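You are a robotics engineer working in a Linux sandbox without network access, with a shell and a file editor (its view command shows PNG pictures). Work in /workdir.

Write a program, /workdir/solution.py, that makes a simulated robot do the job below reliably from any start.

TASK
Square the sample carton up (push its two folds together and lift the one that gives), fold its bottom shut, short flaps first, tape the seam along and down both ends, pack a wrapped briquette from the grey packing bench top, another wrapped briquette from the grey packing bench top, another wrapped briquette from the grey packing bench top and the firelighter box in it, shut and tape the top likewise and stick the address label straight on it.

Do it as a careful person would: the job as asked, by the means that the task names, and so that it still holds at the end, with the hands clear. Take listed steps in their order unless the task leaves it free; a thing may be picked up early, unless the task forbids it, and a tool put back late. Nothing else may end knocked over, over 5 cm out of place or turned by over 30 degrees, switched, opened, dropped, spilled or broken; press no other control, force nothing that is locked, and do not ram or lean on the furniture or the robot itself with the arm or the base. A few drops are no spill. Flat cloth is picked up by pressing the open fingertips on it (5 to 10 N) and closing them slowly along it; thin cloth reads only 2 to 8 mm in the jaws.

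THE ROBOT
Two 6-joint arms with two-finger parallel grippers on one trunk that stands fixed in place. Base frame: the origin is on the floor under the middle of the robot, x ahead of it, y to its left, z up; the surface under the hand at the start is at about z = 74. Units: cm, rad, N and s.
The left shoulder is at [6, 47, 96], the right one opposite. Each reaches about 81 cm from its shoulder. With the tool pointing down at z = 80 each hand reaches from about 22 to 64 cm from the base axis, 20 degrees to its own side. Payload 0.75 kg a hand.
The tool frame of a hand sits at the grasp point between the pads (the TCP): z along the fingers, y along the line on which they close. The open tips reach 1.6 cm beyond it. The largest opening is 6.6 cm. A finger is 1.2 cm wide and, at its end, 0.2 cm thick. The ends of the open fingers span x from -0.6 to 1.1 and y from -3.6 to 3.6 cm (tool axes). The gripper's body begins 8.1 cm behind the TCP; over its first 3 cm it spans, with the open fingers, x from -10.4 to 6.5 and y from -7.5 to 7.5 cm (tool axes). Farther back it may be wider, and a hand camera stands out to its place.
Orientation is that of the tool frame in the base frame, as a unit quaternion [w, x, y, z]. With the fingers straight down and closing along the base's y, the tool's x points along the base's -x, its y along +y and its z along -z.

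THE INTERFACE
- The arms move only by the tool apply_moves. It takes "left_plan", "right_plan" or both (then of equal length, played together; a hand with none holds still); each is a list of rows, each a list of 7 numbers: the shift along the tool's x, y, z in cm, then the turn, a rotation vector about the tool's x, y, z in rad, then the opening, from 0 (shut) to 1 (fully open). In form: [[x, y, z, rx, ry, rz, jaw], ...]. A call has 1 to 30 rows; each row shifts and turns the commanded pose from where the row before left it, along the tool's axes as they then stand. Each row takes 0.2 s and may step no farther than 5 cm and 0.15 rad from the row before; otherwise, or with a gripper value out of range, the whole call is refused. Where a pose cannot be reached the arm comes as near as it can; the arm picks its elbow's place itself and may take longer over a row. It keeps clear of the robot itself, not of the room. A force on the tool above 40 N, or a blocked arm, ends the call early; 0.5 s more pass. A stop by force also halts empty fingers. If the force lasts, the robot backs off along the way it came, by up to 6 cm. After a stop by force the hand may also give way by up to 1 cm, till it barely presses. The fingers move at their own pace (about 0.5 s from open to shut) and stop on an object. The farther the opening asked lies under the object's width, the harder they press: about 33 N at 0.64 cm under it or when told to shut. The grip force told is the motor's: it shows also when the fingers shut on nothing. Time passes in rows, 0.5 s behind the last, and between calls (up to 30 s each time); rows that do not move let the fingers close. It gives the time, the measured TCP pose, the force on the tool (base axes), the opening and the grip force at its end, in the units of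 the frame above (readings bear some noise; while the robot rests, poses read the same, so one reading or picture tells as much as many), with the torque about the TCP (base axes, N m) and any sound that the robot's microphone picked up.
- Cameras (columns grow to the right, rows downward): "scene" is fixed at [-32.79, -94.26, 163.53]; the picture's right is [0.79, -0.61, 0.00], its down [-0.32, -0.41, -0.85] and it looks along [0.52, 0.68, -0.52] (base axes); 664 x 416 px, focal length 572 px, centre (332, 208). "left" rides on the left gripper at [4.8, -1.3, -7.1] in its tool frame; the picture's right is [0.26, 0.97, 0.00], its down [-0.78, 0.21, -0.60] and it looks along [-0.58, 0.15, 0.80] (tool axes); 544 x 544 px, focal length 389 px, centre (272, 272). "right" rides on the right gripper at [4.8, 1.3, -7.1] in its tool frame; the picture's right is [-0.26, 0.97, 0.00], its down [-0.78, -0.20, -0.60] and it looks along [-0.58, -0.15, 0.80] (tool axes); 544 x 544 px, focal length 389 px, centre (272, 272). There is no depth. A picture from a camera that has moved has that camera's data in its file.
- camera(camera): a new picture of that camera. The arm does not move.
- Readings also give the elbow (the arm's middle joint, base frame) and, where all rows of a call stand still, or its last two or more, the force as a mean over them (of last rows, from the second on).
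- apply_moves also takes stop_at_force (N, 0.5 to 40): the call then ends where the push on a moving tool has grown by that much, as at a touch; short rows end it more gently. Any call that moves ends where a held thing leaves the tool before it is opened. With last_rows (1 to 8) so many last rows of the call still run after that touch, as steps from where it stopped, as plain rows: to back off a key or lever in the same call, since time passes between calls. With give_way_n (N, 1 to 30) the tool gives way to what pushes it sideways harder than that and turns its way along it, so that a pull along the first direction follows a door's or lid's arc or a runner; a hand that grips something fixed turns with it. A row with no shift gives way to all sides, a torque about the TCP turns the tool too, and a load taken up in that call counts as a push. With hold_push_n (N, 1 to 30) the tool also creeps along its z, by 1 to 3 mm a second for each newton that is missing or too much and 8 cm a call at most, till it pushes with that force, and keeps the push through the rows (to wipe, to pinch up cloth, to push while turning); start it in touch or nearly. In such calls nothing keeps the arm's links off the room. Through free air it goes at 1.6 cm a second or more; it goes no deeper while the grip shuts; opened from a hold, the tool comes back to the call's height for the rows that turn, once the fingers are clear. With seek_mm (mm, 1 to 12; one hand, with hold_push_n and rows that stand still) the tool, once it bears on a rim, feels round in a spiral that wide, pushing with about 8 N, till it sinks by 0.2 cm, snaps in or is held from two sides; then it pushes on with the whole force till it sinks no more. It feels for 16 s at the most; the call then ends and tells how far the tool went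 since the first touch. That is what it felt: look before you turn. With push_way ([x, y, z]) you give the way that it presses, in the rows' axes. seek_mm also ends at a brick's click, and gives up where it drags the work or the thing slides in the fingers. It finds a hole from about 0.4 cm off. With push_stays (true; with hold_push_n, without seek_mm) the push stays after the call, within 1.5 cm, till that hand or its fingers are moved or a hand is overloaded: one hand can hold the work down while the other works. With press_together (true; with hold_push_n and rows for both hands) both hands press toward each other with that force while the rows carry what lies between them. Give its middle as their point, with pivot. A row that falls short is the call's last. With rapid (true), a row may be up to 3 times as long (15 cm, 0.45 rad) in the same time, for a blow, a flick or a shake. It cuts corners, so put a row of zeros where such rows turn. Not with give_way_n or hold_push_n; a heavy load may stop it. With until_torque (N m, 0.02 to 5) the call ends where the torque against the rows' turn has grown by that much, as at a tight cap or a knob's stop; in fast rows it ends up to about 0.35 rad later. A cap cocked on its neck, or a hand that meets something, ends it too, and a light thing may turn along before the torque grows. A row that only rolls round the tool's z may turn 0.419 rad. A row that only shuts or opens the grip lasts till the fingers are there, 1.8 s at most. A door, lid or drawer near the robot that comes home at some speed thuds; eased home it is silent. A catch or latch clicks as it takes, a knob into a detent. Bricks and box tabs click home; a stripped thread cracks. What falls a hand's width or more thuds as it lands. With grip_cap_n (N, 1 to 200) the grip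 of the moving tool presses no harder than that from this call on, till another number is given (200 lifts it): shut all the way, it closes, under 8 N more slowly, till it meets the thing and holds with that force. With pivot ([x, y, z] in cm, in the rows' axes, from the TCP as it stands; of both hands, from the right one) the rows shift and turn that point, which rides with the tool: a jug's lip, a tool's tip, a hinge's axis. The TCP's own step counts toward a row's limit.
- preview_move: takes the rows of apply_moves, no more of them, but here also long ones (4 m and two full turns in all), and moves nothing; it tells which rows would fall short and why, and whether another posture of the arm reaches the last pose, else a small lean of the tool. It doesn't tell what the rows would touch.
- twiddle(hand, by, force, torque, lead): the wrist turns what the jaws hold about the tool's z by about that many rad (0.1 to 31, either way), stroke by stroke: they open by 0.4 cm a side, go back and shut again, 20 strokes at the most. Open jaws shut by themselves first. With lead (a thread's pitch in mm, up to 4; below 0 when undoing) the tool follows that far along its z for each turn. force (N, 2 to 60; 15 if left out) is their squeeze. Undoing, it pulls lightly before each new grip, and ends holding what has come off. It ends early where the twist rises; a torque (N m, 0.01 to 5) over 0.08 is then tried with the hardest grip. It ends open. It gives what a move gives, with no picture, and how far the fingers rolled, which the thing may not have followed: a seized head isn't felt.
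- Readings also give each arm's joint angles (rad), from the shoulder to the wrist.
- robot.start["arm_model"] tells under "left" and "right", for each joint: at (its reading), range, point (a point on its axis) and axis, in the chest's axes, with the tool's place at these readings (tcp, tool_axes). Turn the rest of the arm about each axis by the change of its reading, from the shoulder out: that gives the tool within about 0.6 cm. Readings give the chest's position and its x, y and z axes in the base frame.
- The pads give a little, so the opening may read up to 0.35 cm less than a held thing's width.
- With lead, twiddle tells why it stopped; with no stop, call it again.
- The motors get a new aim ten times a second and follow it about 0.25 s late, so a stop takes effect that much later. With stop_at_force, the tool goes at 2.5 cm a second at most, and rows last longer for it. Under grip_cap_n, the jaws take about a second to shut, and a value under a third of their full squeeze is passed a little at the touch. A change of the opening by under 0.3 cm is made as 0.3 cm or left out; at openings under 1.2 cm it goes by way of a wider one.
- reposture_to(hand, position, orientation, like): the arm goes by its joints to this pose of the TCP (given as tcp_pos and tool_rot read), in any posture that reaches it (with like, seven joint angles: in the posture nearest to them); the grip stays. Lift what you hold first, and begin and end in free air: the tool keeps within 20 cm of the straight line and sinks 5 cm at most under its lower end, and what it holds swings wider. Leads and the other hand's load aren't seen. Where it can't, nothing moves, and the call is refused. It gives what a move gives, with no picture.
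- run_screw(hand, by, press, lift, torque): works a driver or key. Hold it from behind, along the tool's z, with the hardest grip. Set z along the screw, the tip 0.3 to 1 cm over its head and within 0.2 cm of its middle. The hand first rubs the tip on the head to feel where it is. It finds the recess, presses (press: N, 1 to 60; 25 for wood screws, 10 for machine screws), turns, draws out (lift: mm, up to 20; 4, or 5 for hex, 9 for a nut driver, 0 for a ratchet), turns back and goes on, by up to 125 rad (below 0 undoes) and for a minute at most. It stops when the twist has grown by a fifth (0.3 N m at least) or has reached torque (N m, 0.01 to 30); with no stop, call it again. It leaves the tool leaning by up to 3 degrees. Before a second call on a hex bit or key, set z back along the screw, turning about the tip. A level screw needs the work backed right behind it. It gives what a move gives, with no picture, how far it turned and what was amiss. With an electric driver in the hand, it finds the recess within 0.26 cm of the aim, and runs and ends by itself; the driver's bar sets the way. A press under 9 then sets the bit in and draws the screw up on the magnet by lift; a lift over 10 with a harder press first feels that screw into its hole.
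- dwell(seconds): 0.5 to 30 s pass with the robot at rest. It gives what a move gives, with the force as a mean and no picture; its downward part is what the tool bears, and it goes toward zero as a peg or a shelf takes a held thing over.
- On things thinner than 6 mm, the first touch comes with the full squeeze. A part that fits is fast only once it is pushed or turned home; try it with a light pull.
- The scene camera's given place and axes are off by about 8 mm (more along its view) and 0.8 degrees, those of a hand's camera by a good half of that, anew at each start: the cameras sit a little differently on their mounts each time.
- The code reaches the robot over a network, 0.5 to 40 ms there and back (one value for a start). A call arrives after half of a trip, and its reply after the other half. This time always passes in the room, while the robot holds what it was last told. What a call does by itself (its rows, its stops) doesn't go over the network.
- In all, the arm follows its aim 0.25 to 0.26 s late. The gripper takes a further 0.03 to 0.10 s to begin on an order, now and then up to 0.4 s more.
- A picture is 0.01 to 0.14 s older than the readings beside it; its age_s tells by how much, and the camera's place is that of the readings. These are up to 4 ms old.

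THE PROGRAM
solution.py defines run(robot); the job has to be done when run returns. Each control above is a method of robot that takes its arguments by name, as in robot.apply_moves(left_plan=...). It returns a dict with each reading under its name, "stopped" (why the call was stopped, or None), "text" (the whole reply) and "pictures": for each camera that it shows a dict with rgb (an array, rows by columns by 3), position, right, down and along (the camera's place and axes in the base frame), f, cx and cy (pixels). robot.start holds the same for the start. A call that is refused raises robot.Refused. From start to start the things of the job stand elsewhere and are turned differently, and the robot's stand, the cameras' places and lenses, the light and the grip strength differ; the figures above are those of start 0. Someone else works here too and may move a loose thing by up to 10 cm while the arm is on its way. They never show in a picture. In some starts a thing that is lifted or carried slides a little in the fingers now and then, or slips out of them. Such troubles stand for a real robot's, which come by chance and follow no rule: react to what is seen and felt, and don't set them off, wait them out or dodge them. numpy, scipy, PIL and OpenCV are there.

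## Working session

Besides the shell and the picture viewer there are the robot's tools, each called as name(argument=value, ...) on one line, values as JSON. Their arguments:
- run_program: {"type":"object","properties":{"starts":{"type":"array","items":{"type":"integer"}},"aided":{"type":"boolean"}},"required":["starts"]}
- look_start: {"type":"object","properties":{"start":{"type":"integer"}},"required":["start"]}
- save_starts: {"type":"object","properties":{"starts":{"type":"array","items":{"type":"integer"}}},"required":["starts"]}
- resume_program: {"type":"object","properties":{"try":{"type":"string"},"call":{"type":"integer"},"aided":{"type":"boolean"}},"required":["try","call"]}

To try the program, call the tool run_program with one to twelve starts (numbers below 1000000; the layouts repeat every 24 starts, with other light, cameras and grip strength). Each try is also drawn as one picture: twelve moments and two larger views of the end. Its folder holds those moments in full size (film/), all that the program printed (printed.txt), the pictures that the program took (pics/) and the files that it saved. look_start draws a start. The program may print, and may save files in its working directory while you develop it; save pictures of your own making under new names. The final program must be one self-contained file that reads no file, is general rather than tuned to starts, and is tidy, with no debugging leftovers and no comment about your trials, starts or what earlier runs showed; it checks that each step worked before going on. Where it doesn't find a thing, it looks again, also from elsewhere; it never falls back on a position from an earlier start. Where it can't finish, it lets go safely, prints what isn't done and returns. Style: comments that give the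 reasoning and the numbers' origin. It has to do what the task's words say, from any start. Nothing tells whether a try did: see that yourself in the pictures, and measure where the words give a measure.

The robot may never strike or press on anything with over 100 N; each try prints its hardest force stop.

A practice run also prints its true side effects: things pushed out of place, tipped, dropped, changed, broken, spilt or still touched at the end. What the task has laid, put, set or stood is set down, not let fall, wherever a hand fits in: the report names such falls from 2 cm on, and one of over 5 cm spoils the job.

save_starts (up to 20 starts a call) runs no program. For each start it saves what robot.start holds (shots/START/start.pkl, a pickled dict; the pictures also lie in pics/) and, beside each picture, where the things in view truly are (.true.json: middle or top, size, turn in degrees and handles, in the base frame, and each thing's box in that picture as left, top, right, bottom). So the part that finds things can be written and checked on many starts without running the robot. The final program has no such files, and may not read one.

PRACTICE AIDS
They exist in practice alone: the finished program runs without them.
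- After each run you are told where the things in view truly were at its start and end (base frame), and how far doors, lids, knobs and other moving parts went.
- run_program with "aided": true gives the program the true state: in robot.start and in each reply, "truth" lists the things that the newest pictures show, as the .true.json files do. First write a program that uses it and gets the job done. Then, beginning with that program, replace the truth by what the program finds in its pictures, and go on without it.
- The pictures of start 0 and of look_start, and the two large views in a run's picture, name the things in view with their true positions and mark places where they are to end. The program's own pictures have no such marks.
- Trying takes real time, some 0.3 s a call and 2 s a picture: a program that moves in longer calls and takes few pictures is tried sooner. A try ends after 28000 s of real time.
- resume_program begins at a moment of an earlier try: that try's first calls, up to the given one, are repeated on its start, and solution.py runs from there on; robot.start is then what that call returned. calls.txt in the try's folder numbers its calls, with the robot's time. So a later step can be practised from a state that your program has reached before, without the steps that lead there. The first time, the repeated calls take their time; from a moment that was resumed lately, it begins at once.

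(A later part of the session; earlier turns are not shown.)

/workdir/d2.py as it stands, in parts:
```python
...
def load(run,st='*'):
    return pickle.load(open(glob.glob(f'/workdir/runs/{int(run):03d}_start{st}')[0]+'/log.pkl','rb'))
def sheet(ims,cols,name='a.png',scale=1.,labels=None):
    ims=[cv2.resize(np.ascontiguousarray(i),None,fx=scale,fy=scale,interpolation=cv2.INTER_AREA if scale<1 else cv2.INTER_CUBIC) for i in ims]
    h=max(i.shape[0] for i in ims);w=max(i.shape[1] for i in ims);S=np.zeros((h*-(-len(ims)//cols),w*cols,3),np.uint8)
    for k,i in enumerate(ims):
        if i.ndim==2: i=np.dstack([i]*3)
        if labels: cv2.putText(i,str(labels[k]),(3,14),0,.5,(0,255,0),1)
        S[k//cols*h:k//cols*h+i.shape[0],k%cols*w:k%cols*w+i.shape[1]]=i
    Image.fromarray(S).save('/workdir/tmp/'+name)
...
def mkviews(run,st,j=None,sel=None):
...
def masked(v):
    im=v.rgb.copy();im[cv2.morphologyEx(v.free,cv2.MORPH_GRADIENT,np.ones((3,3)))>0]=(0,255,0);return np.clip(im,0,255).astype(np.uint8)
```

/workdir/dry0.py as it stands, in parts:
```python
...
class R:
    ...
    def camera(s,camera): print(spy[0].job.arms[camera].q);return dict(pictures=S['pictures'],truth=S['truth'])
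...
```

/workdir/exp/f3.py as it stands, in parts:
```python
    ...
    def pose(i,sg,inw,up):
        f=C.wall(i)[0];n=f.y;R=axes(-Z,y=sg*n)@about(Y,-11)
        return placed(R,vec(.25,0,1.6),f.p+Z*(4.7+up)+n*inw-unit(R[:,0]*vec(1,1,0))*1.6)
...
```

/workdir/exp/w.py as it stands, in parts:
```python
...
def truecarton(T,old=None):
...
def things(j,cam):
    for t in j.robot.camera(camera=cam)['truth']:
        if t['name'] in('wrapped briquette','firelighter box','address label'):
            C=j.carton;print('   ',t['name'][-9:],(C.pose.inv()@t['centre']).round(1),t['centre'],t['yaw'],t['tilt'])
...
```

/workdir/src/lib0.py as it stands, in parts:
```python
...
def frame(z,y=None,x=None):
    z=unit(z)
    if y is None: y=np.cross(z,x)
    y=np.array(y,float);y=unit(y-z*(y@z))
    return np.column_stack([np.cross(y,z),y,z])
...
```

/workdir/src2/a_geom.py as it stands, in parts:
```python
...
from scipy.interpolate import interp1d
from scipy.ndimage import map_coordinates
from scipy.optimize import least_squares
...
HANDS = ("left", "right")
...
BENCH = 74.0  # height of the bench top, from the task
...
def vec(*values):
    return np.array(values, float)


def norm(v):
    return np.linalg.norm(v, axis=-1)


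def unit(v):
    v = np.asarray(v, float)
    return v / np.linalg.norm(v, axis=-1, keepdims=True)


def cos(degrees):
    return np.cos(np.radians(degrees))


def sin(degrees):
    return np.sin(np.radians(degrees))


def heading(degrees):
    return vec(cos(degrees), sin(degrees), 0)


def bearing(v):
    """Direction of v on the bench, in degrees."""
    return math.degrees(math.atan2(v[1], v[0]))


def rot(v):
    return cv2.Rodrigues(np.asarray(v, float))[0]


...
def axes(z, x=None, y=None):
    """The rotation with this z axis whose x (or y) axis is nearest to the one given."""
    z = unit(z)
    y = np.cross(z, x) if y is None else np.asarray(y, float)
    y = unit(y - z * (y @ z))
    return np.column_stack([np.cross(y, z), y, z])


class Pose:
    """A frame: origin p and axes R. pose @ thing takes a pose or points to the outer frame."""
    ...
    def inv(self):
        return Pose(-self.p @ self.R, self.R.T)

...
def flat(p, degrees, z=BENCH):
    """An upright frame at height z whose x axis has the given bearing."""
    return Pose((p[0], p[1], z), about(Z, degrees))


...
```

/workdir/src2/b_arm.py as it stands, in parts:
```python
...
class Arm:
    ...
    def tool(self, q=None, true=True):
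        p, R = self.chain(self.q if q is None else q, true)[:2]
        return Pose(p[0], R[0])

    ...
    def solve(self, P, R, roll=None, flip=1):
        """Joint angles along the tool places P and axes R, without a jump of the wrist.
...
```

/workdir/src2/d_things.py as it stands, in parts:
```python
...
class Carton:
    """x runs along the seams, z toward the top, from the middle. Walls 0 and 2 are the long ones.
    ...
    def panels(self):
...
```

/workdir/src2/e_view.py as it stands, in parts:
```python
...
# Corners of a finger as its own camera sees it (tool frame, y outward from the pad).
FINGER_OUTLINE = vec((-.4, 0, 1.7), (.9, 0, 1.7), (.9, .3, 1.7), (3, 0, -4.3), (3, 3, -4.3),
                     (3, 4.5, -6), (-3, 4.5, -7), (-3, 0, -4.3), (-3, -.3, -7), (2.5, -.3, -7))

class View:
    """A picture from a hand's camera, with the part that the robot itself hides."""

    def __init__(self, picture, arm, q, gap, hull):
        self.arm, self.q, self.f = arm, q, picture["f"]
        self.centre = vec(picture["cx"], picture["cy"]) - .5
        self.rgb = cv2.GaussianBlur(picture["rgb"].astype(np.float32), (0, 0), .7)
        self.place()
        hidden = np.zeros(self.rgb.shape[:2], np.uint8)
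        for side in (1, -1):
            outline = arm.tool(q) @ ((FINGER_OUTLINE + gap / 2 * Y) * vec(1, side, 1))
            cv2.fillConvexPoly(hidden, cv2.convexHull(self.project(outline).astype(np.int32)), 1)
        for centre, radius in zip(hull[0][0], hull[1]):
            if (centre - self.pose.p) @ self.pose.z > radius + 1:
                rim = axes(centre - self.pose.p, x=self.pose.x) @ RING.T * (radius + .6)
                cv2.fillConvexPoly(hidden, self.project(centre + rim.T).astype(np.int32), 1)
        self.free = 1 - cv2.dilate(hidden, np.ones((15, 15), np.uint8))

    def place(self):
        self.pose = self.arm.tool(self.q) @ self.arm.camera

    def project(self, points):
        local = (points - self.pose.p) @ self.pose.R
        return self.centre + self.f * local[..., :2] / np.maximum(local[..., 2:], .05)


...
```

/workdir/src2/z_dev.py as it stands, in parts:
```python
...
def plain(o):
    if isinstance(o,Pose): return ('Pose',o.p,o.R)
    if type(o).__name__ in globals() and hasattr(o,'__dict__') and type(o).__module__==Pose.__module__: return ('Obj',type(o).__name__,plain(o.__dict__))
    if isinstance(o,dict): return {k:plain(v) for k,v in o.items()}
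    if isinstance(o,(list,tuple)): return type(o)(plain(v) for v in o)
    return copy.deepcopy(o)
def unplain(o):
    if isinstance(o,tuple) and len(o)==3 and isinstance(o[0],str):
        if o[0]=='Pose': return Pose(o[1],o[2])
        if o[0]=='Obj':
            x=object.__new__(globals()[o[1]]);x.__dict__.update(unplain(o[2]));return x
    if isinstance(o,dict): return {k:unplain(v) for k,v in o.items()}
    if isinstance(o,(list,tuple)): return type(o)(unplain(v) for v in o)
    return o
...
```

View /workdir/tmp/a.png

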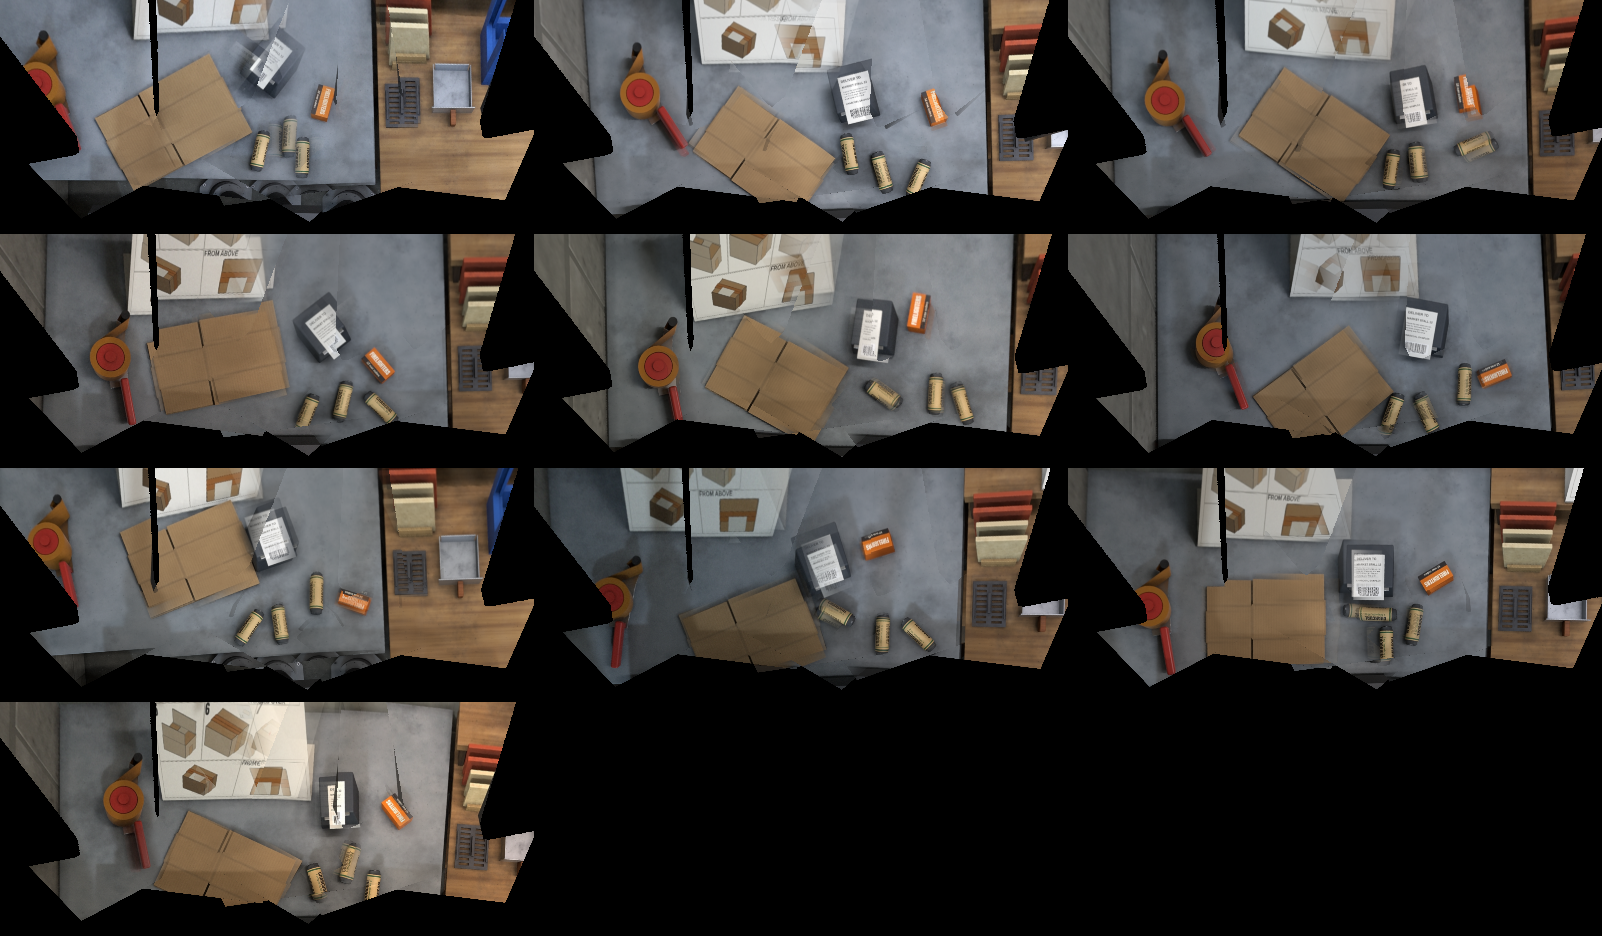

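View /workdir/tmp/b.png

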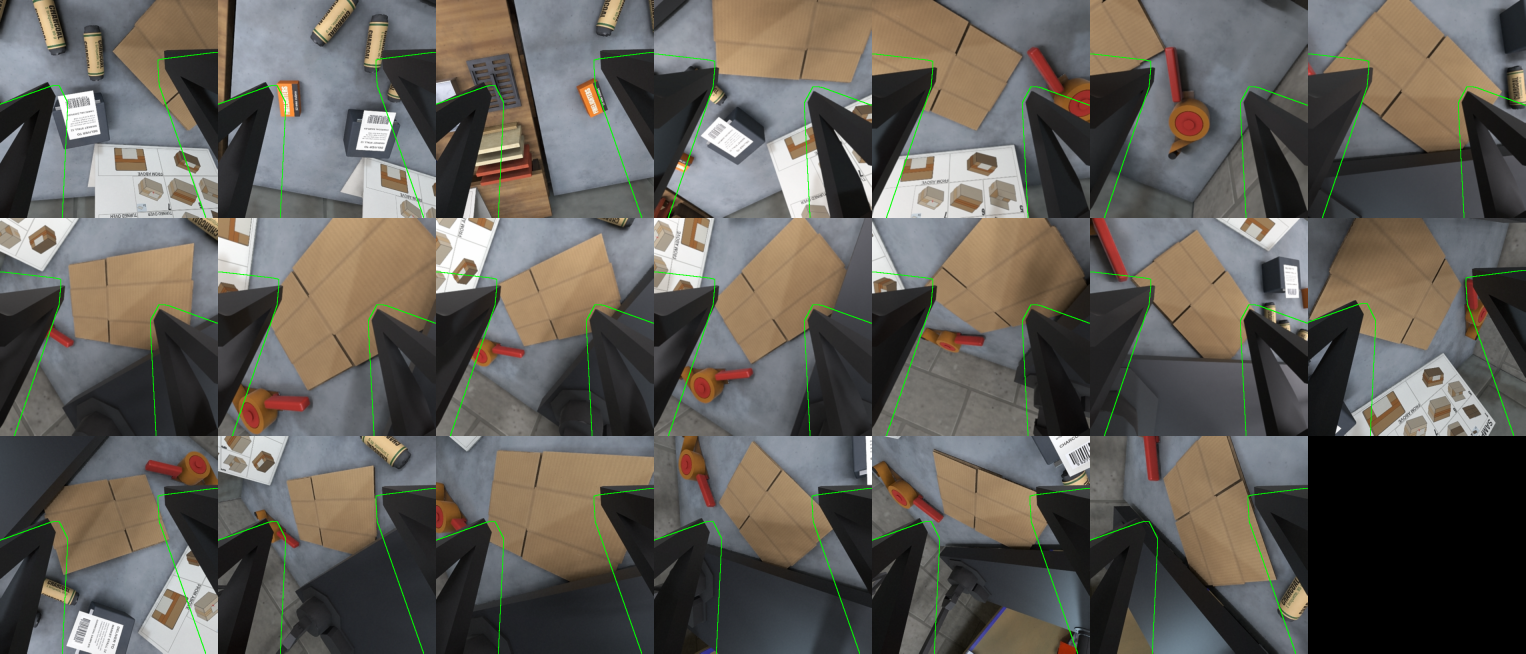

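```bash
cd /workdir && python3 - <<'EOF'
import re
s=open('src2/e_view.py').read()
a=s.index('FINGER_OUTLINE =');b=s.index('class View')
s=s[:a]+'''FINGER_OUTLINE = vec((-.4, 0, 1.7), (.9, 0, 1.7), (.9, .4, 1.7), (3.2, 0, -4.3), (3.2, 3, -4.3),
                     (3.2, 4.5, -7), (-3, 4.5, -9), (-3, 0, -4.3), (-3, 0, -9), (3, 0, -7.5))


'''+s[b:]
open('src2/e_view.py','w').write(s)
EOF
cat > tmp/q.py <<'EOF'
from d2 import *
V=mkviews(62,25);W=mkviews(59,18);U=mkviews(62,33)
A=[V[0],V[4],U[1],U[5]]+[v for v in W if v.n in(565,603,523,555)]
sheet([masked(v) for v in A],4,'a.png',.6,[(v.n,v.arm.hand) for v in A])
EOF
./py tmp/q.py
```

```text
(no output)
```

View /workdir/tmp/a.png

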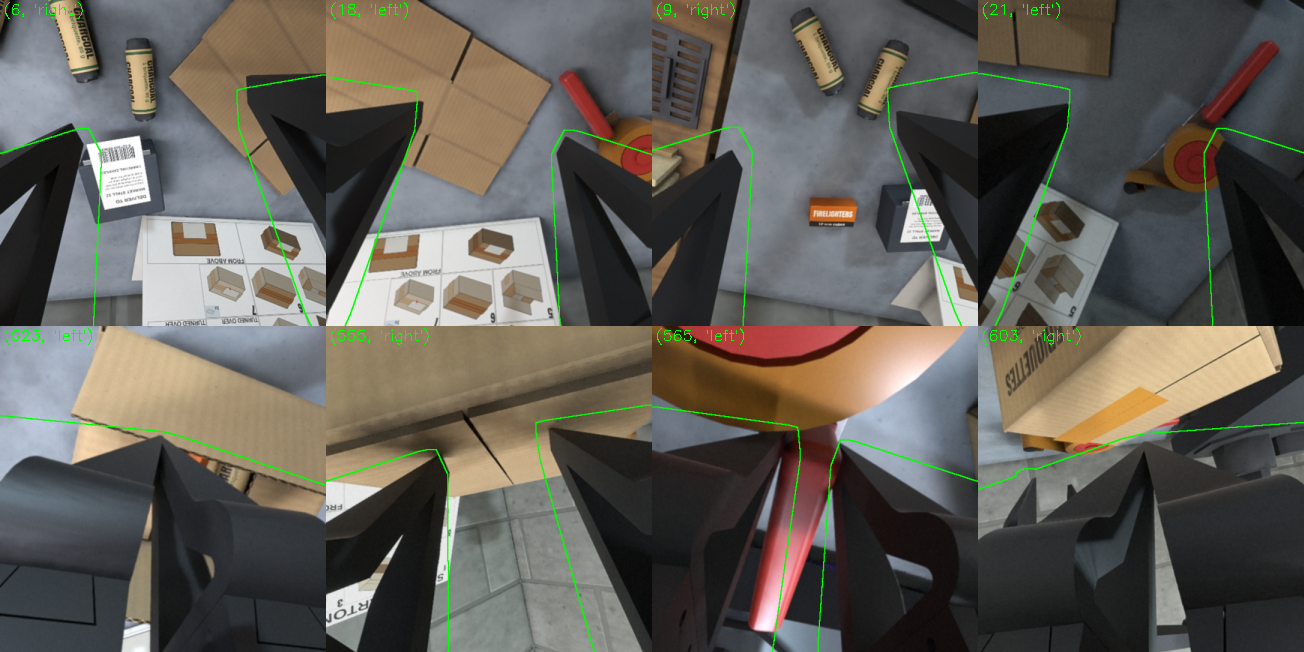

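```bash
cd /workdir && cat > src2/e_view.py <<'EOF'


# ----------------------------------------------------------------------------------------------
# Pictures: colour classes, a coarse search from above, and a fine fit of outlines
# ----------------------------------------------------------------------------------------------

# Corners of a finger as its own camera sees it (tool frame, y outward from the pad).
FINGER_OUTLINE = vec((-.4, 0, 1.7), (.9, 0, 1.7), (.9, .4, 1.7), (3.2, .4, -4.3), (3.2, 3, -4.3),
                     (3.2, 4.5, -7), (-3, 4.5, -9), (-3, .3, -4.3), (-3, .3, -9), (3, .3, -7.5))
RING = np.array([heading(a) for a in range(0, 360, 20)])


def ramp(value, low, high):
    return np.clip((value - low) / (high - low), 0, 1)


# How surely a pixel is of a kind, from the logarithms of red over blue (warm), of red over green
# (red) and of its brightness (light), each counted from the grey bench's. Ratios do not change
# with shade or exposure. The limits lie between the values measured on the things.
COLOURS = {
    "warm": lambda warm, red, light: ramp(warm, .3, .55),
    "card": lambda warm, red, light: ramp(warm, .3, .55) * ramp(red, .65, .5),
    "orange": lambda warm, red, light: ramp(warm, 1, 1.4) * ramp(red, .45, .65),
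    "red": lambda warm, red, light: ramp(red, .5, .8) * ramp(warm - red, .7, .4),
    "light": lambda warm, red, light: ramp(light, -1, 1),
}


class View:
    """A picture from a hand's camera, and which part of it the robot itself leaves free."""

    def __init__(self, picture, arm, q, gap, other):
        self.arm, self.q, self.gap, self.other = arm, q, gap, other
        self.f, self.centre = picture["f"], vec(picture["cx"], picture["cy"]) - .5
        self.rgb = cv2.GaussianBlur(picture["rgb"].astype(np.float32), (0, 0), .7)
        self.kinds = {}
        self.place()
        self.mask()

    def place(self):
        self.pose = self.arm.tool(self.q) @ self.arm.camera

    def mask(self):
        hidden = np.zeros(self.rgb.shape[:2], np.uint8)
        parts = [self.arm.tool(self.q) @ ((FINGER_OUTLINE + self.gap / 2 * Y) * vec(1, side, 1))
                 for side in (1, -1)]
        for centre, radius in zip(self.other[0][0], self.other[1] + .6):
            if (centre - self.pose.p) @ self.pose.z > radius + .5:
                parts.append(Pose(centre, axes(centre - self.pose.p, self.pose.x)) @ (radius * RING))
        for part in parts:
            cv2.fillConvexPoly(hidden, cv2.convexHull(self.project(part).astype(np.int32)), 1)
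        self.free = 1 - cv2.dilate(hidden, np.ones((17, 17), np.uint8))

    def project(self, points):
        local = (points - self.pose.p) @ self.pose.R
        return self.centre + self.f * local[..., :2] / np.maximum(local[..., 2:], .5)

    def tones(self):
        red, green, blue = np.log(self.rgb + 6).transpose(2, 0, 1)  # 6 tames the grain in the dark
        return np.array([red - blue, red - green, green])

    def kind(self, colour):
        if colour not in self.kinds:
            warm, red, light = self.tones()
            light -= np.median(light[self.free > 0])  # the cameras expose each picture anew
            self.kinds[colour] = np.float32(
                COLOURS[colour](warm - self.arm.cast[0], red - self.arm.cast[1], light))
        return self.kinds[colour]

    def sample(self, colour, pixels):
        """The colour class at a 2-d array of pixels, and whether they are free."""
        pixels = np.float32(pixels)
        return (cv2.remap(self.kind(colour), pixels, None, cv2.INTER_LINEAR),
                cv2.remap(self.free, pixels, None, cv2.INTER_NEAREST) > 0)

    def outline(self, solids, colour, reach):
        """Look, within `reach` pixels of the outline of convex solids, for where a colour ends.

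        Gives points of the outline as mixes of the solids' corners, their outward normals, the
        edge's place along these, and the number of points at which it was looked for.
        """
        corners, first, mixes, normals = self.project(np.vstack(solids)), 0, [], []
        covered = np.zeros_like(self.free)
        for solid in solids:
            own = np.float32(corners[first:first + len(solid)])
            a = first + cv2.convexHull(own, returnPoints=False)[:, 0]
            b, first = np.roll(a, -1), first + len(solid)
            cv2.fillConvexPoly(covered, np.int32(corners[a].round()), 1)
            if ((solid - self.pose.p) @ self.pose.z).min() > 1:
                ends = np.r_[0, np.cumsum(norm(corners[b] - corners[a]))]
                k, t = np.divmod(np.interp(np.arange(4, ends[-1], 8), ends, range(len(ends))), 1)
                a, b, pick = a[k.astype(int)], b[k.astype(int)], np.eye(len(corners))
                mixes += list(pick[a] + t[:, None] * (pick[b] - pick[a]))
                normals += list(unit(corners[b] - corners[a])[:, ::-1] * (1, -1))
        mixes, normals = np.array(mixes + [np.zeros(len(corners))]), vec(*normals, (0, 0))
        steps = np.arange(-reach - 3, reach + 3.1, .5)
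        lines = (mixes @ corners)[:, None] + steps[:, None] * normals[:, None]
        value, free = self.sample(colour, lines)
        inside = cv2.remap(covered, np.float32(lines), None, cv2.INTER_NEAREST)
        sought = (free[:, abs(steps) <= 3].all(1) & ~inside[:, abs(steps - 4) <= 2].any(1)
                  & ((mixes @ np.vstack(solids))[:, 0] > 18.5))  # the robot's plate hides the rest
        drop = -gaussian_filter1d(value, 2, order=1) * minimum_filter1d(free, 13)
        best = (drop * (1 - .4 * abs(steps) / reach)).argmax(1)
        found = sought & (drop.max(1) > .06)  # a sharp, full step drops by 0.2
        places = (lines[np.arange(len(best)), best] * normals).sum(1)
        return mixes[found], normals[found], places[found], sought.sum()


def fit(views, shape, colour, guess, spread, reaches=(24, 16, 10, 6, 4)):
    """Fit the numbers of shape(numbers), a list of convex solids, to its outlines in the views.

    Gauss-Newton with Cauchy weights; `spread` tells how far each number may be from its guess.
    Also gives the share of the outline that was found in place, and the numbers' uncertainty.
    """
    moved, each = np.zeros(len(guess)), np.eye(len(guess))
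    for reach in reaches:
        solids = shape(guess + moved * spread)
        edges = [view.outline(solids, colour, reach) for view in views]

        def misses(change):
            corners = np.vstack(shape(guess + (moved + change) * spread))
            return np.concatenate([(view.project(mixes @ corners) * normals).sum(1) - places
                                   for view, (mixes, normals, places, _) in zip(views, edges)])

        miss, step = misses(0), 0 * moved
        slopes = np.column_stack([(misses(.01 * e) - miss) / .01 for e in each])
        for width in np.linspace(reach, reach / 5, 8):
            # Neighbouring points err alike, so each counts as good to a few pixels only.
            weighted = slopes.T / (1 + ((miss + slopes @ step) / width) ** 2) / (1 + reach / 3) ** 2
            spreads = np.linalg.inv(weighted @ slopes + each)
            step = -spreads @ (weighted @ miss + moved)
        moved = moved + step
    share = (abs(misses(0)) < 2).sum() / (10 + sum(edge[3] for edge in edges))
    return guess + moved * spread, share, spread * np.sqrt(np.diag(spreads))


# The bench as a map with cells of 0.5 cm.
CELL = .5
MAP = np.stack(np.meshgrid(np.arange(10, 85, CELL), np.arange(-70, 95, CELL), 0, indexing="ij"),
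               -1)[:, :, 0]


def from_above(views, colour, z, unseen=.25):
    """The map of a colour class at height z, each cell mainly from the nearest camera."""
    total, weight = unseen * 1e-9, 1e-9
    for view in views:
        value, free = view.sample(colour, view.project(MAP + z * Z))
        near = free * (MAP[..., 0] > 18) * (30 / norm(MAP + z * Z - view.pose.p)) ** 12
        total, weight = total + near * value, weight + near
    return np.float32(total / weight)


def search(layers, bearings, allowed=1.0):
    """Where a pattern fits best. Gives its score (1 at most), place and bearing.

    Each layer is a map and a pattern(u, v), which is 1 where the map should be high, -1 where
    it should be low and else 0, in the thing's own axes.
    """
    u, v = np.meshgrid(*[np.arange(-26, 26.1, CELL)] * 2, indexing="ij")
    best = (-9, MAP[0, 0], 0)
    for b in bearings:
        score = 0
        for plan, pattern in layers:
            signs = pattern(u * cos(b) + v * sin(b), v * cos(b) - u * sin(b))
            kernel = (signs > 0) / (signs > 0).sum() - (signs < 0) / (signs < 0).sum()
            score = score + cv2.filter2D(plan, -1, np.float32(kernel)) * allowed / len(layers)
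        if score.max() > best[0]:
            best = score.max(), MAP[np.unravel_index(score.argmax(), score.shape)], b
    return best


def patch(half_u, half_v, rim, at=0.0):
    """The pattern of a rectangle within a rim of another colour."""
    def pattern(u, v):
        out = np.maximum(abs(u - at) - half_u, abs(v) - half_v)
        return 2 * (out < 0) - (out < rim)
    return pattern


def corners_of(box):
    return box[0] @ (box[1] * vec(*itertools.product((-1, 1), repeat=3)))
EOF
sed -i 's/from scipy.ndimage import map_coordinates/from scipy.ndimage import gaussian_filter1d, minimum_filter1d/; /import least_squares/d' src2/a_geom.py
cat > src2/f_find.py <<'EOF'


def flat_carton(x, y, degrees):
    return Carton(Pose((x, y, BENCH + .56), axes(heading(degrees - 90), y=Z)), 2)


def find_flat_carton(views):
    # The carton is always laid out across the bench, with its top flaps away from the packer.
    score, p, b = search([(from_above(views, "card", BENCH + 1), patch(18.5, 12.65, 2.5))],
                         range(30, 151, 3))
    return vec(p[0], p[1], b) if score > .5 else None


def calibrate(arms, views, guess):
    """Fit both arms' errors, and the flat carton's place, to the carton's outlines.

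    The spreads are those that the task gives for the cameras' mounts; those of the joints and
    shoulders are what such fits find.
    """
    spread = np.r_[np.radians([1, .3, .3, 3, 1.5, 2.5]), .5, .5, .25, [.006] * 3, [.4] * 3]

    def shape(numbers):
        for arm, own in zip(arms, numbers[3:].reshape(-1, 15)):
            arm.offset, arm.shift = own[:6], own[6:9]
            arm.camera = Pose(arm.mount.p + own[12:], rot(own[9:12]) @ arm.mount.R)
        for view in views:
            view.place()
        return [corners_of(box) for box in flat_carton(*numbers[:3]).panels()]

    numbers, share, error = fit(views, shape, "warm", np.r_[guess, np.zeros(15 * len(arms))],
                                np.r_[3, 3, 6, np.tile(spread, len(arms))],
                                (60, 45, 30, 20, 12, 8, 5, 4))
    for view in views:
        view.mask()
    return numbers, share, error
EOF
cat >> d2.py <<'EOF'
def prep(V):
    arms=[[v.arm for v in V if v.arm.hand==h][0] for h in HANDS]
    for a in arms:
        a.mount=a.camera;T=np.hstack([v.tones()[:2,v.free>0][:,::50] for v in V[:6] if v.arm is a]);a.cast=np.median(T[:,T[0]<np.median(T[0])],1)
    return arms
def truths(V):
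    T={};B={}
    for v in V:
        for t in v.truth or []:
            if t['name']=='wrapped briquette': B[tuple(t['centre'])]=t
            else: T[t['name'].replace('sample carton ','')]=t
    return T,list(B.values())
def draw(v,solids,im=None,col=(255,0,255)):
    im=masked(v) if im is None else im
    for s in solids: cv2.polylines(im,[cv2.convexHull(np.int32((v.project(s)*8).round()))],True,col,1,cv2.LINE_AA,3)
    return im
EOF
cat > tmp/q.py <<'EOF'
from d2 import *
import time
out={}
for st in(24,25,26,27,28,30,31,33,39,44):
    V=mkviews(62,st);arms=prep(V);t0=time.time()
    if len(sys.argv)>1:
        for v in V:
            T=Pose(v.pic['position'],axes(v.pic['along'],x=v.pic['right']))@v.arm.mount.inv();v.q=v.arm.solve(T.p[None],T.R[None],v.q[3])[0];v.place()
    g=find_flat_carton(V[:6]);x,share,err=calibrate(arms,V,g)
    T,B=truths(V);C=truecarton(T)
    print(st,'guess',g-x[:3],'err',x[:2]-C.pose.p[:2],round(x[2]-bearing(C.pose.x),1),'share %.2f'%share,'%.1fs'%(time.time()-t0),arms[0].cast,arms[1].cast)
    if st in(25,31):
        for a,e in zip(arms,err[3:].reshape(2,15)): print('   ',np.degrees(a.offset),a.shift,a.camera.p-a.mount.p,'+-',np.degrees(e[:6]),e[6:9],e[12:])
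    out[st]=plain(arms)
    if st==25: sheet([draw(v,[corners_of(b) for b in flat_carton(*x[:3]).panels()]) for v in V[::2][:8]],4,'a.png',.7)
pickle.dump(out,open('tmp/arms.pkl','wb'))
EOF
./py tmp/q.py;./py tmp/q.py 1 | cut -c1-100
```

```text
24 guess [ 2.71 -0.8   0.78] err [-0.48 -0.02] 0.2 share 0.96 1.9s [-0.14 -0.06] [-0.14 -0.06]
25 guess [ 0.38 -1.32 -0.48] err [-0.24  0.33] 0.1 share 0.96 2.0s [-0.09 -0.04] [-0.12 -0.05]
    [ 0.28 -0.03  0.18 -2.59  0.62 -2.8 ] [-0.08 -0.08  0.01] [ 0.45 -0.14 -0.97] +- [0.38 0.16 0.08 0.04 0.01 0.36] [0.46 0.36 0.06] [0.07 0.08 0.06]
    [-0.37 -0.01 -0.43  2.13  0.53  1.  ] [ 0.09  0.05 -0.21] [-0.85 -0.02  0.25] +- [0.37 0.15 0.1  0.04 0.03 0.36] [0.46 0.36 0.11] [0.06 0.08 0.08]
26 guess [2.6  0.03 2.  ] err [-0.56  0.23] -0.0 share 0.95 1.8s [-0.1  -0.05] [-0.04 -0.01]
27 guess [ 1.51  2.11 -0.19] err [-0.06 -0.32] -0.3 share 0.98 1.9s [-0.01  0.  ] [-0.09 -0.04]
28 guess [ 0.59 -1.88  2.23] err [-0.47  0.33] 0.2 share 0.97 1.9s [-0.02 -0.03] [-0.04 -0.02]
30 guess [ 0.38 -0.74  2.56] err [-0.05 -0.12] -0.2 share 0.97 1.9s [-0.1  -0.05] [-0.12 -0.05]
31 guess [-1.48 -0.63 -1.76] err [0.27 0.26] 0.2 share 0.88 1.7s [-0.08 -0.04] [-0.04 -0.03]
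    [ 1.04  0.08  0.02 -3.55 -0.92 -3.47] [-0.13 -0.    0.09] [ 0.6  -0.16 -0.77] +- [0.38 0.12 0.06 0.02 0.02 0.35] [0.46 0.36 0.05] [0.07 0.08 0.05]
    [ 0.28  0.09 -0.35 -0.32 -0.68  2.31] [ 0.09 -0.02 -0.07] [0.1  0.51 0.01] +- [0.37 0.18 0.16 0.04 0.04 0.36] [0.46 0.36 0.15] [0.08 0.09 0.11]
33 guess [ 1.63 -1.03 -1.55] err [-0.38  0.29] 0.4 share 0.96 1.8s [-0.14 -0.08] [-0.08 -0.03]
39 guess [-0.46  2.5   0.04] err [ 0.46 -0.  ] -0.0 share 0.98 1.9s [-0.03 -0.02] [-0.09 -0.04]
44 guess [-2.04 -0.37  1.65] err [0.55 0.04] 0.3 share 0.95 1.9s [ 0.02 -0.  ] [0.06 0.03]
24 guess [ 2.7  -0.77  0.85] err [-0.47 -0.05] 0.1 share 0.97 1.9s [-0.14 -0.06] [-0.14 -0.06]
25 guess [ 0.47 -1.36 -0.6 ] err [-0.33  0.37] 0.2 share 0.97 1.9s [-0.09 -0.04] [-0.12 -0.05]
    [ 0.37  0.02  0.21 -2.66  0.65 -2.57] [-0.08 -0.07  0.04] [ 0.4  -0.15 -0.98] +- [0.38 0.16 0.08
    [-0.31 -0.07 -0.42  2.04  0.56  1.06] [ 0.09  0.03 -0.13] [-0.8  -0.03  0.45] +- [0.37 0.15 0.1 
26 guess [ 2.72 -0.01  1.95] err [-0.68  0.27] 0.0 share 0.96 1.9s [-0.1  -0.05] [-0.04 -0.01]
27 guess [ 1.53  2.17 -0.15] err [-0.08 -0.39] -0.3 share 0.99 2.0s [-0.01  0.  ] [-0.09 -0.04]
28 guess [ 0.62 -1.88  2.28] err [-0.5   0.34] 0.1 share 0.98 1.9s [-0.02 -0.03] [-0.04 -0.02]
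30 guess [ 0.38 -0.79  2.37] err [-0.04 -0.07] 0.0 share 0.98 1.9s [-0.1  -0.05] [-0.12 -0.05]
31 guess [-1.48 -0.22 -1.84] err [0.28 0.36] 0.2 share 0.88 1.8s [-0.08 -0.04] [-0.04 -0.03]
    [ 0.91 -0.03  0.06 -3.57 -0.91 -3.51] [-0.12 -0.02  0.01] [ 0.63 -0.14 -0.8 ] +- [0.38 0.12 0.07
    [ 0.31 -0.   -0.24 -0.32 -0.78  2.33] [ 0.07  0.02 -0.09] [-0.01  0.48  0.07] +- [0.37 0.18 0.16
33 guess [ 1.71 -1.02 -1.68] err [-0.47  0.29] 0.5 share 0.96 1.9s [-0.14 -0.08] [-0.08 -0.03]
39 guess [-0.46  2.05  0.09] err [ 0.46 -0.05] -0.1 share 0.98 1.8s [-0.03 -0.02] [-0.09 -0.04]
44 guess [-2.07 -0.37  1.67] err [0.57 0.04] 0.3 share 0.96 1.8s [ 0.02 -0.  ] [0.06 0.03]
```

View /workdir/tmp/a.png

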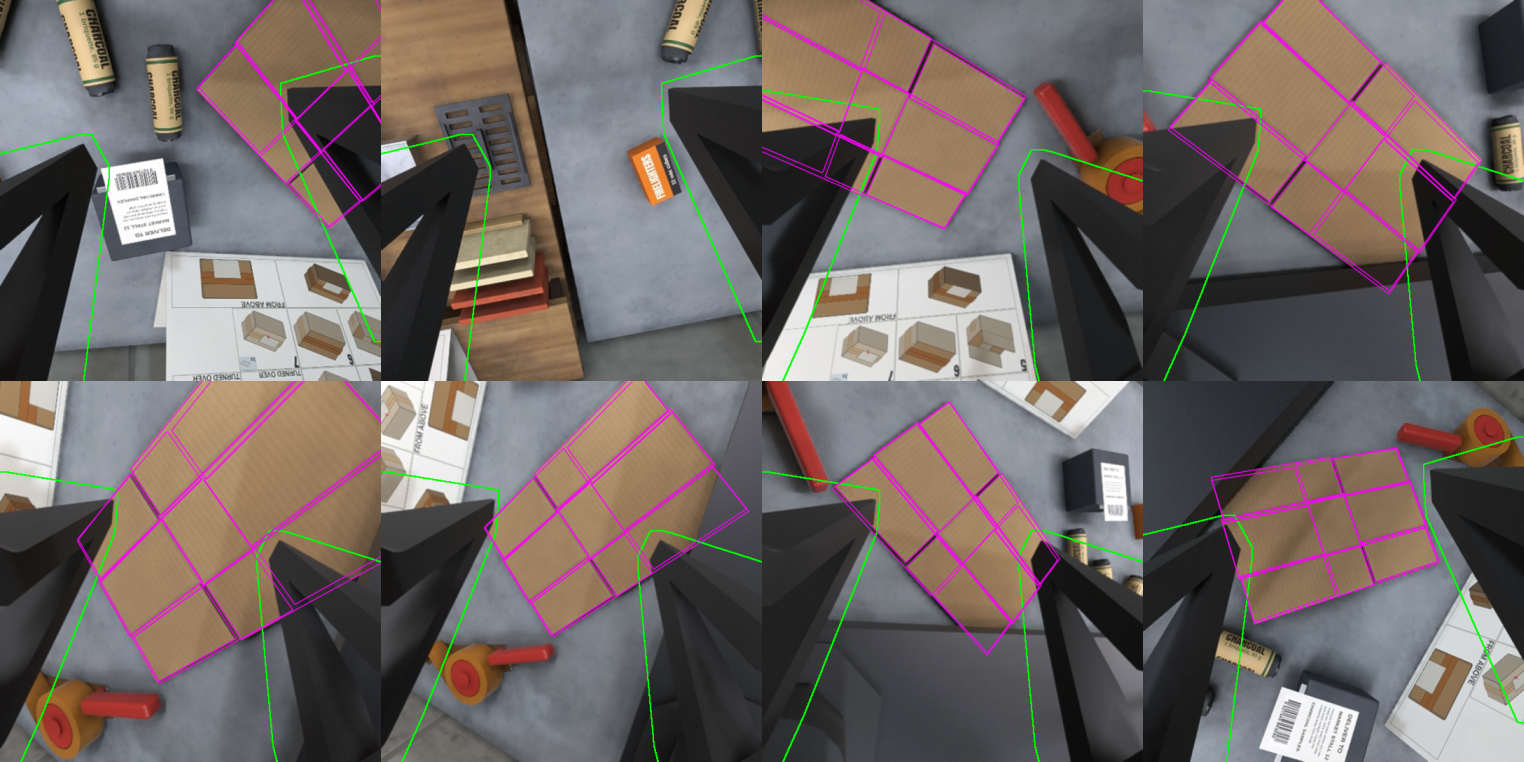

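```bash
cd /workdir && cat >> d2.py <<'EOF'
def calviews(run,st):
    import os
    f=f'/workdir/tmp/cv{run}_{st}.pkl';V=mkviews(run,st);arms=prep(V)
    for v in V:
        T=Pose(v.pic['position'],axes(v.pic['along'],x=v.pic['right']))@v.arm.mount.inv();v.q=v.arm.solve(T.p[None],T.R[None],v.q[3])[0];v.place()
    if os.path.exists(f):
        A,x=pickle.load(open(f,'rb'))
        for a,b in zip(arms,unplain(A)): a.__dict__.update(b.__dict__)
        for v in V: v.place();v.mask()
    else:
        x=calibrate(arms,V,find_flat_carton(V[:6]))[0];pickle.dump((plain(arms),x),open(f,'wb'))
    T,B=truths(V);C=truecarton(T);F=flat(x[:2],x[2],0)@flat(C.pose.p,bearing(C.pose.x),0).inv()
    return V,T,B,F,x[:3]
def ortho(V,frame,a,b,res=.1):
    us,vs=np.meshgrid(np.arange(-a,a,res),np.arange(b,-b,-res));P=frame@np.stack([us,vs,us*0],-1)
    def q(v):
        u=v.project(P[::10,::10]).astype(np.float32);return cv2.remap(v.free,u,None,cv2.INTER_NEAREST).mean()+unit(v.pose.p-frame.p)[2]*.7
    v=max(V,key=q);u=v.project(P).astype(np.float32);t=v.tones();t[2]-=np.median(t[2][v.free>0]);t[:2]-=v.arm.cast[:,None,None]
    return cv2.remap(v.rgb,u,None,cv2.INTER_LINEAR).astype(np.uint8),cv2.remap(np.float32(t.transpose(1,2,0).copy()),u,None,cv2.INTER_LINEAR),us,vs
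EOF
cat > tmp/q.py <<'EOF'
from d2 import *
ims=[];R={}
for st in(24,25,26,27,28,30,31,33,39,44):
    V,T,B,F,x=calviews(62,st)
    def add(n,t,m): R.setdefault(n,[]).append(np.median(t[m],0))
    g=T['red tape gun'];im,t,u,v=ortho(V,F@flat(g['handles'][0],g['yaw'],79)@Pose((10,0,0)),18,10);u=u+10
    for k in range(0,360,20): im[::20,k]=255
    add('handle',t,(abs(u)<4)&(abs(v)<.7));r=np.hypot(u-13.3,v-2.4);add('hub',t,r<2.5);add('roll',t,abs(r-4.6)<.3)
    b=B[0];i2,t,u,v=ortho(V,F@flat(b['centre'],b['yaw'],75.9),8,5);add('briq',t,(abs(u)<4)&(abs(v)<1.6));add('end',t,(abs(abs(u)-5.5)<.3)&(abs(v)<1))
    b=T['firelighter box'];i3,t,u,v=ortho(V,F@flat(b['centre'],b['yaw'],77),8,5);add('box',t,(abs(u)<4)&(abs(v)<2.2))
    b=T['address label'];i4,t,u,v=ortho(V,F@flat(b['centre'],b['yaw']+90,81.5),12,10);add('label',t,(abs(u)<5)&(abs(v)<3.5));add('feeder',t,(abs(u-3)<3)&(abs(abs(v)-5)<.5))
    i5,t,u,v=ortho(V,flat(x,x[2],75),12,10);add('card',t,abs(u)<12)
    if st in(25,26,27,28,33,44): ims.append(np.hstack([im,np.vstack([i2,i3]),i4]))
for n,a in R.items(): print(n,np.min(a,0),np.median(a,0),np.max(a,0))
sheet(ims,2)
EOF
./py tmp/q.py
```

```text
handle [ 0.8   0.73 -0.91] [ 1.12  1.   -0.65] [ 1.3   1.14 -0.44]
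hub [ 1.22  1.08 -1.09] [ 1.29  1.14 -0.79] [ 1.36  1.19 -0.73]
roll [ 1.27  0.45 -0.39] [ 1.32  0.46 -0.12] [ 1.36  0.47 -0.09]
briq [0.5  0.16 0.04] [0.53 0.18 0.3 ] [0.55 0.19 0.39]
end [-0.01  0.   -0.84] [ 0.02  0.01 -0.58] [ 0.04  0.03 -0.29]
box [ 0.53  0.27 -0.04] [0.59 0.31 0.04] [0.72 0.37 0.25]
label [ 0.04 -0.01  0.56] [0.09 0.04 0.65] [0.13 0.05 0.74]
feeder [-0.09 -0.03 -0.52] [-0.07 -0.02 -0.45] [-0.05 -0.01 -0.29]
card [ 0.55  0.22 -0.02] [0.56 0.24 0.06] [0.61 0.25 0.12]
```

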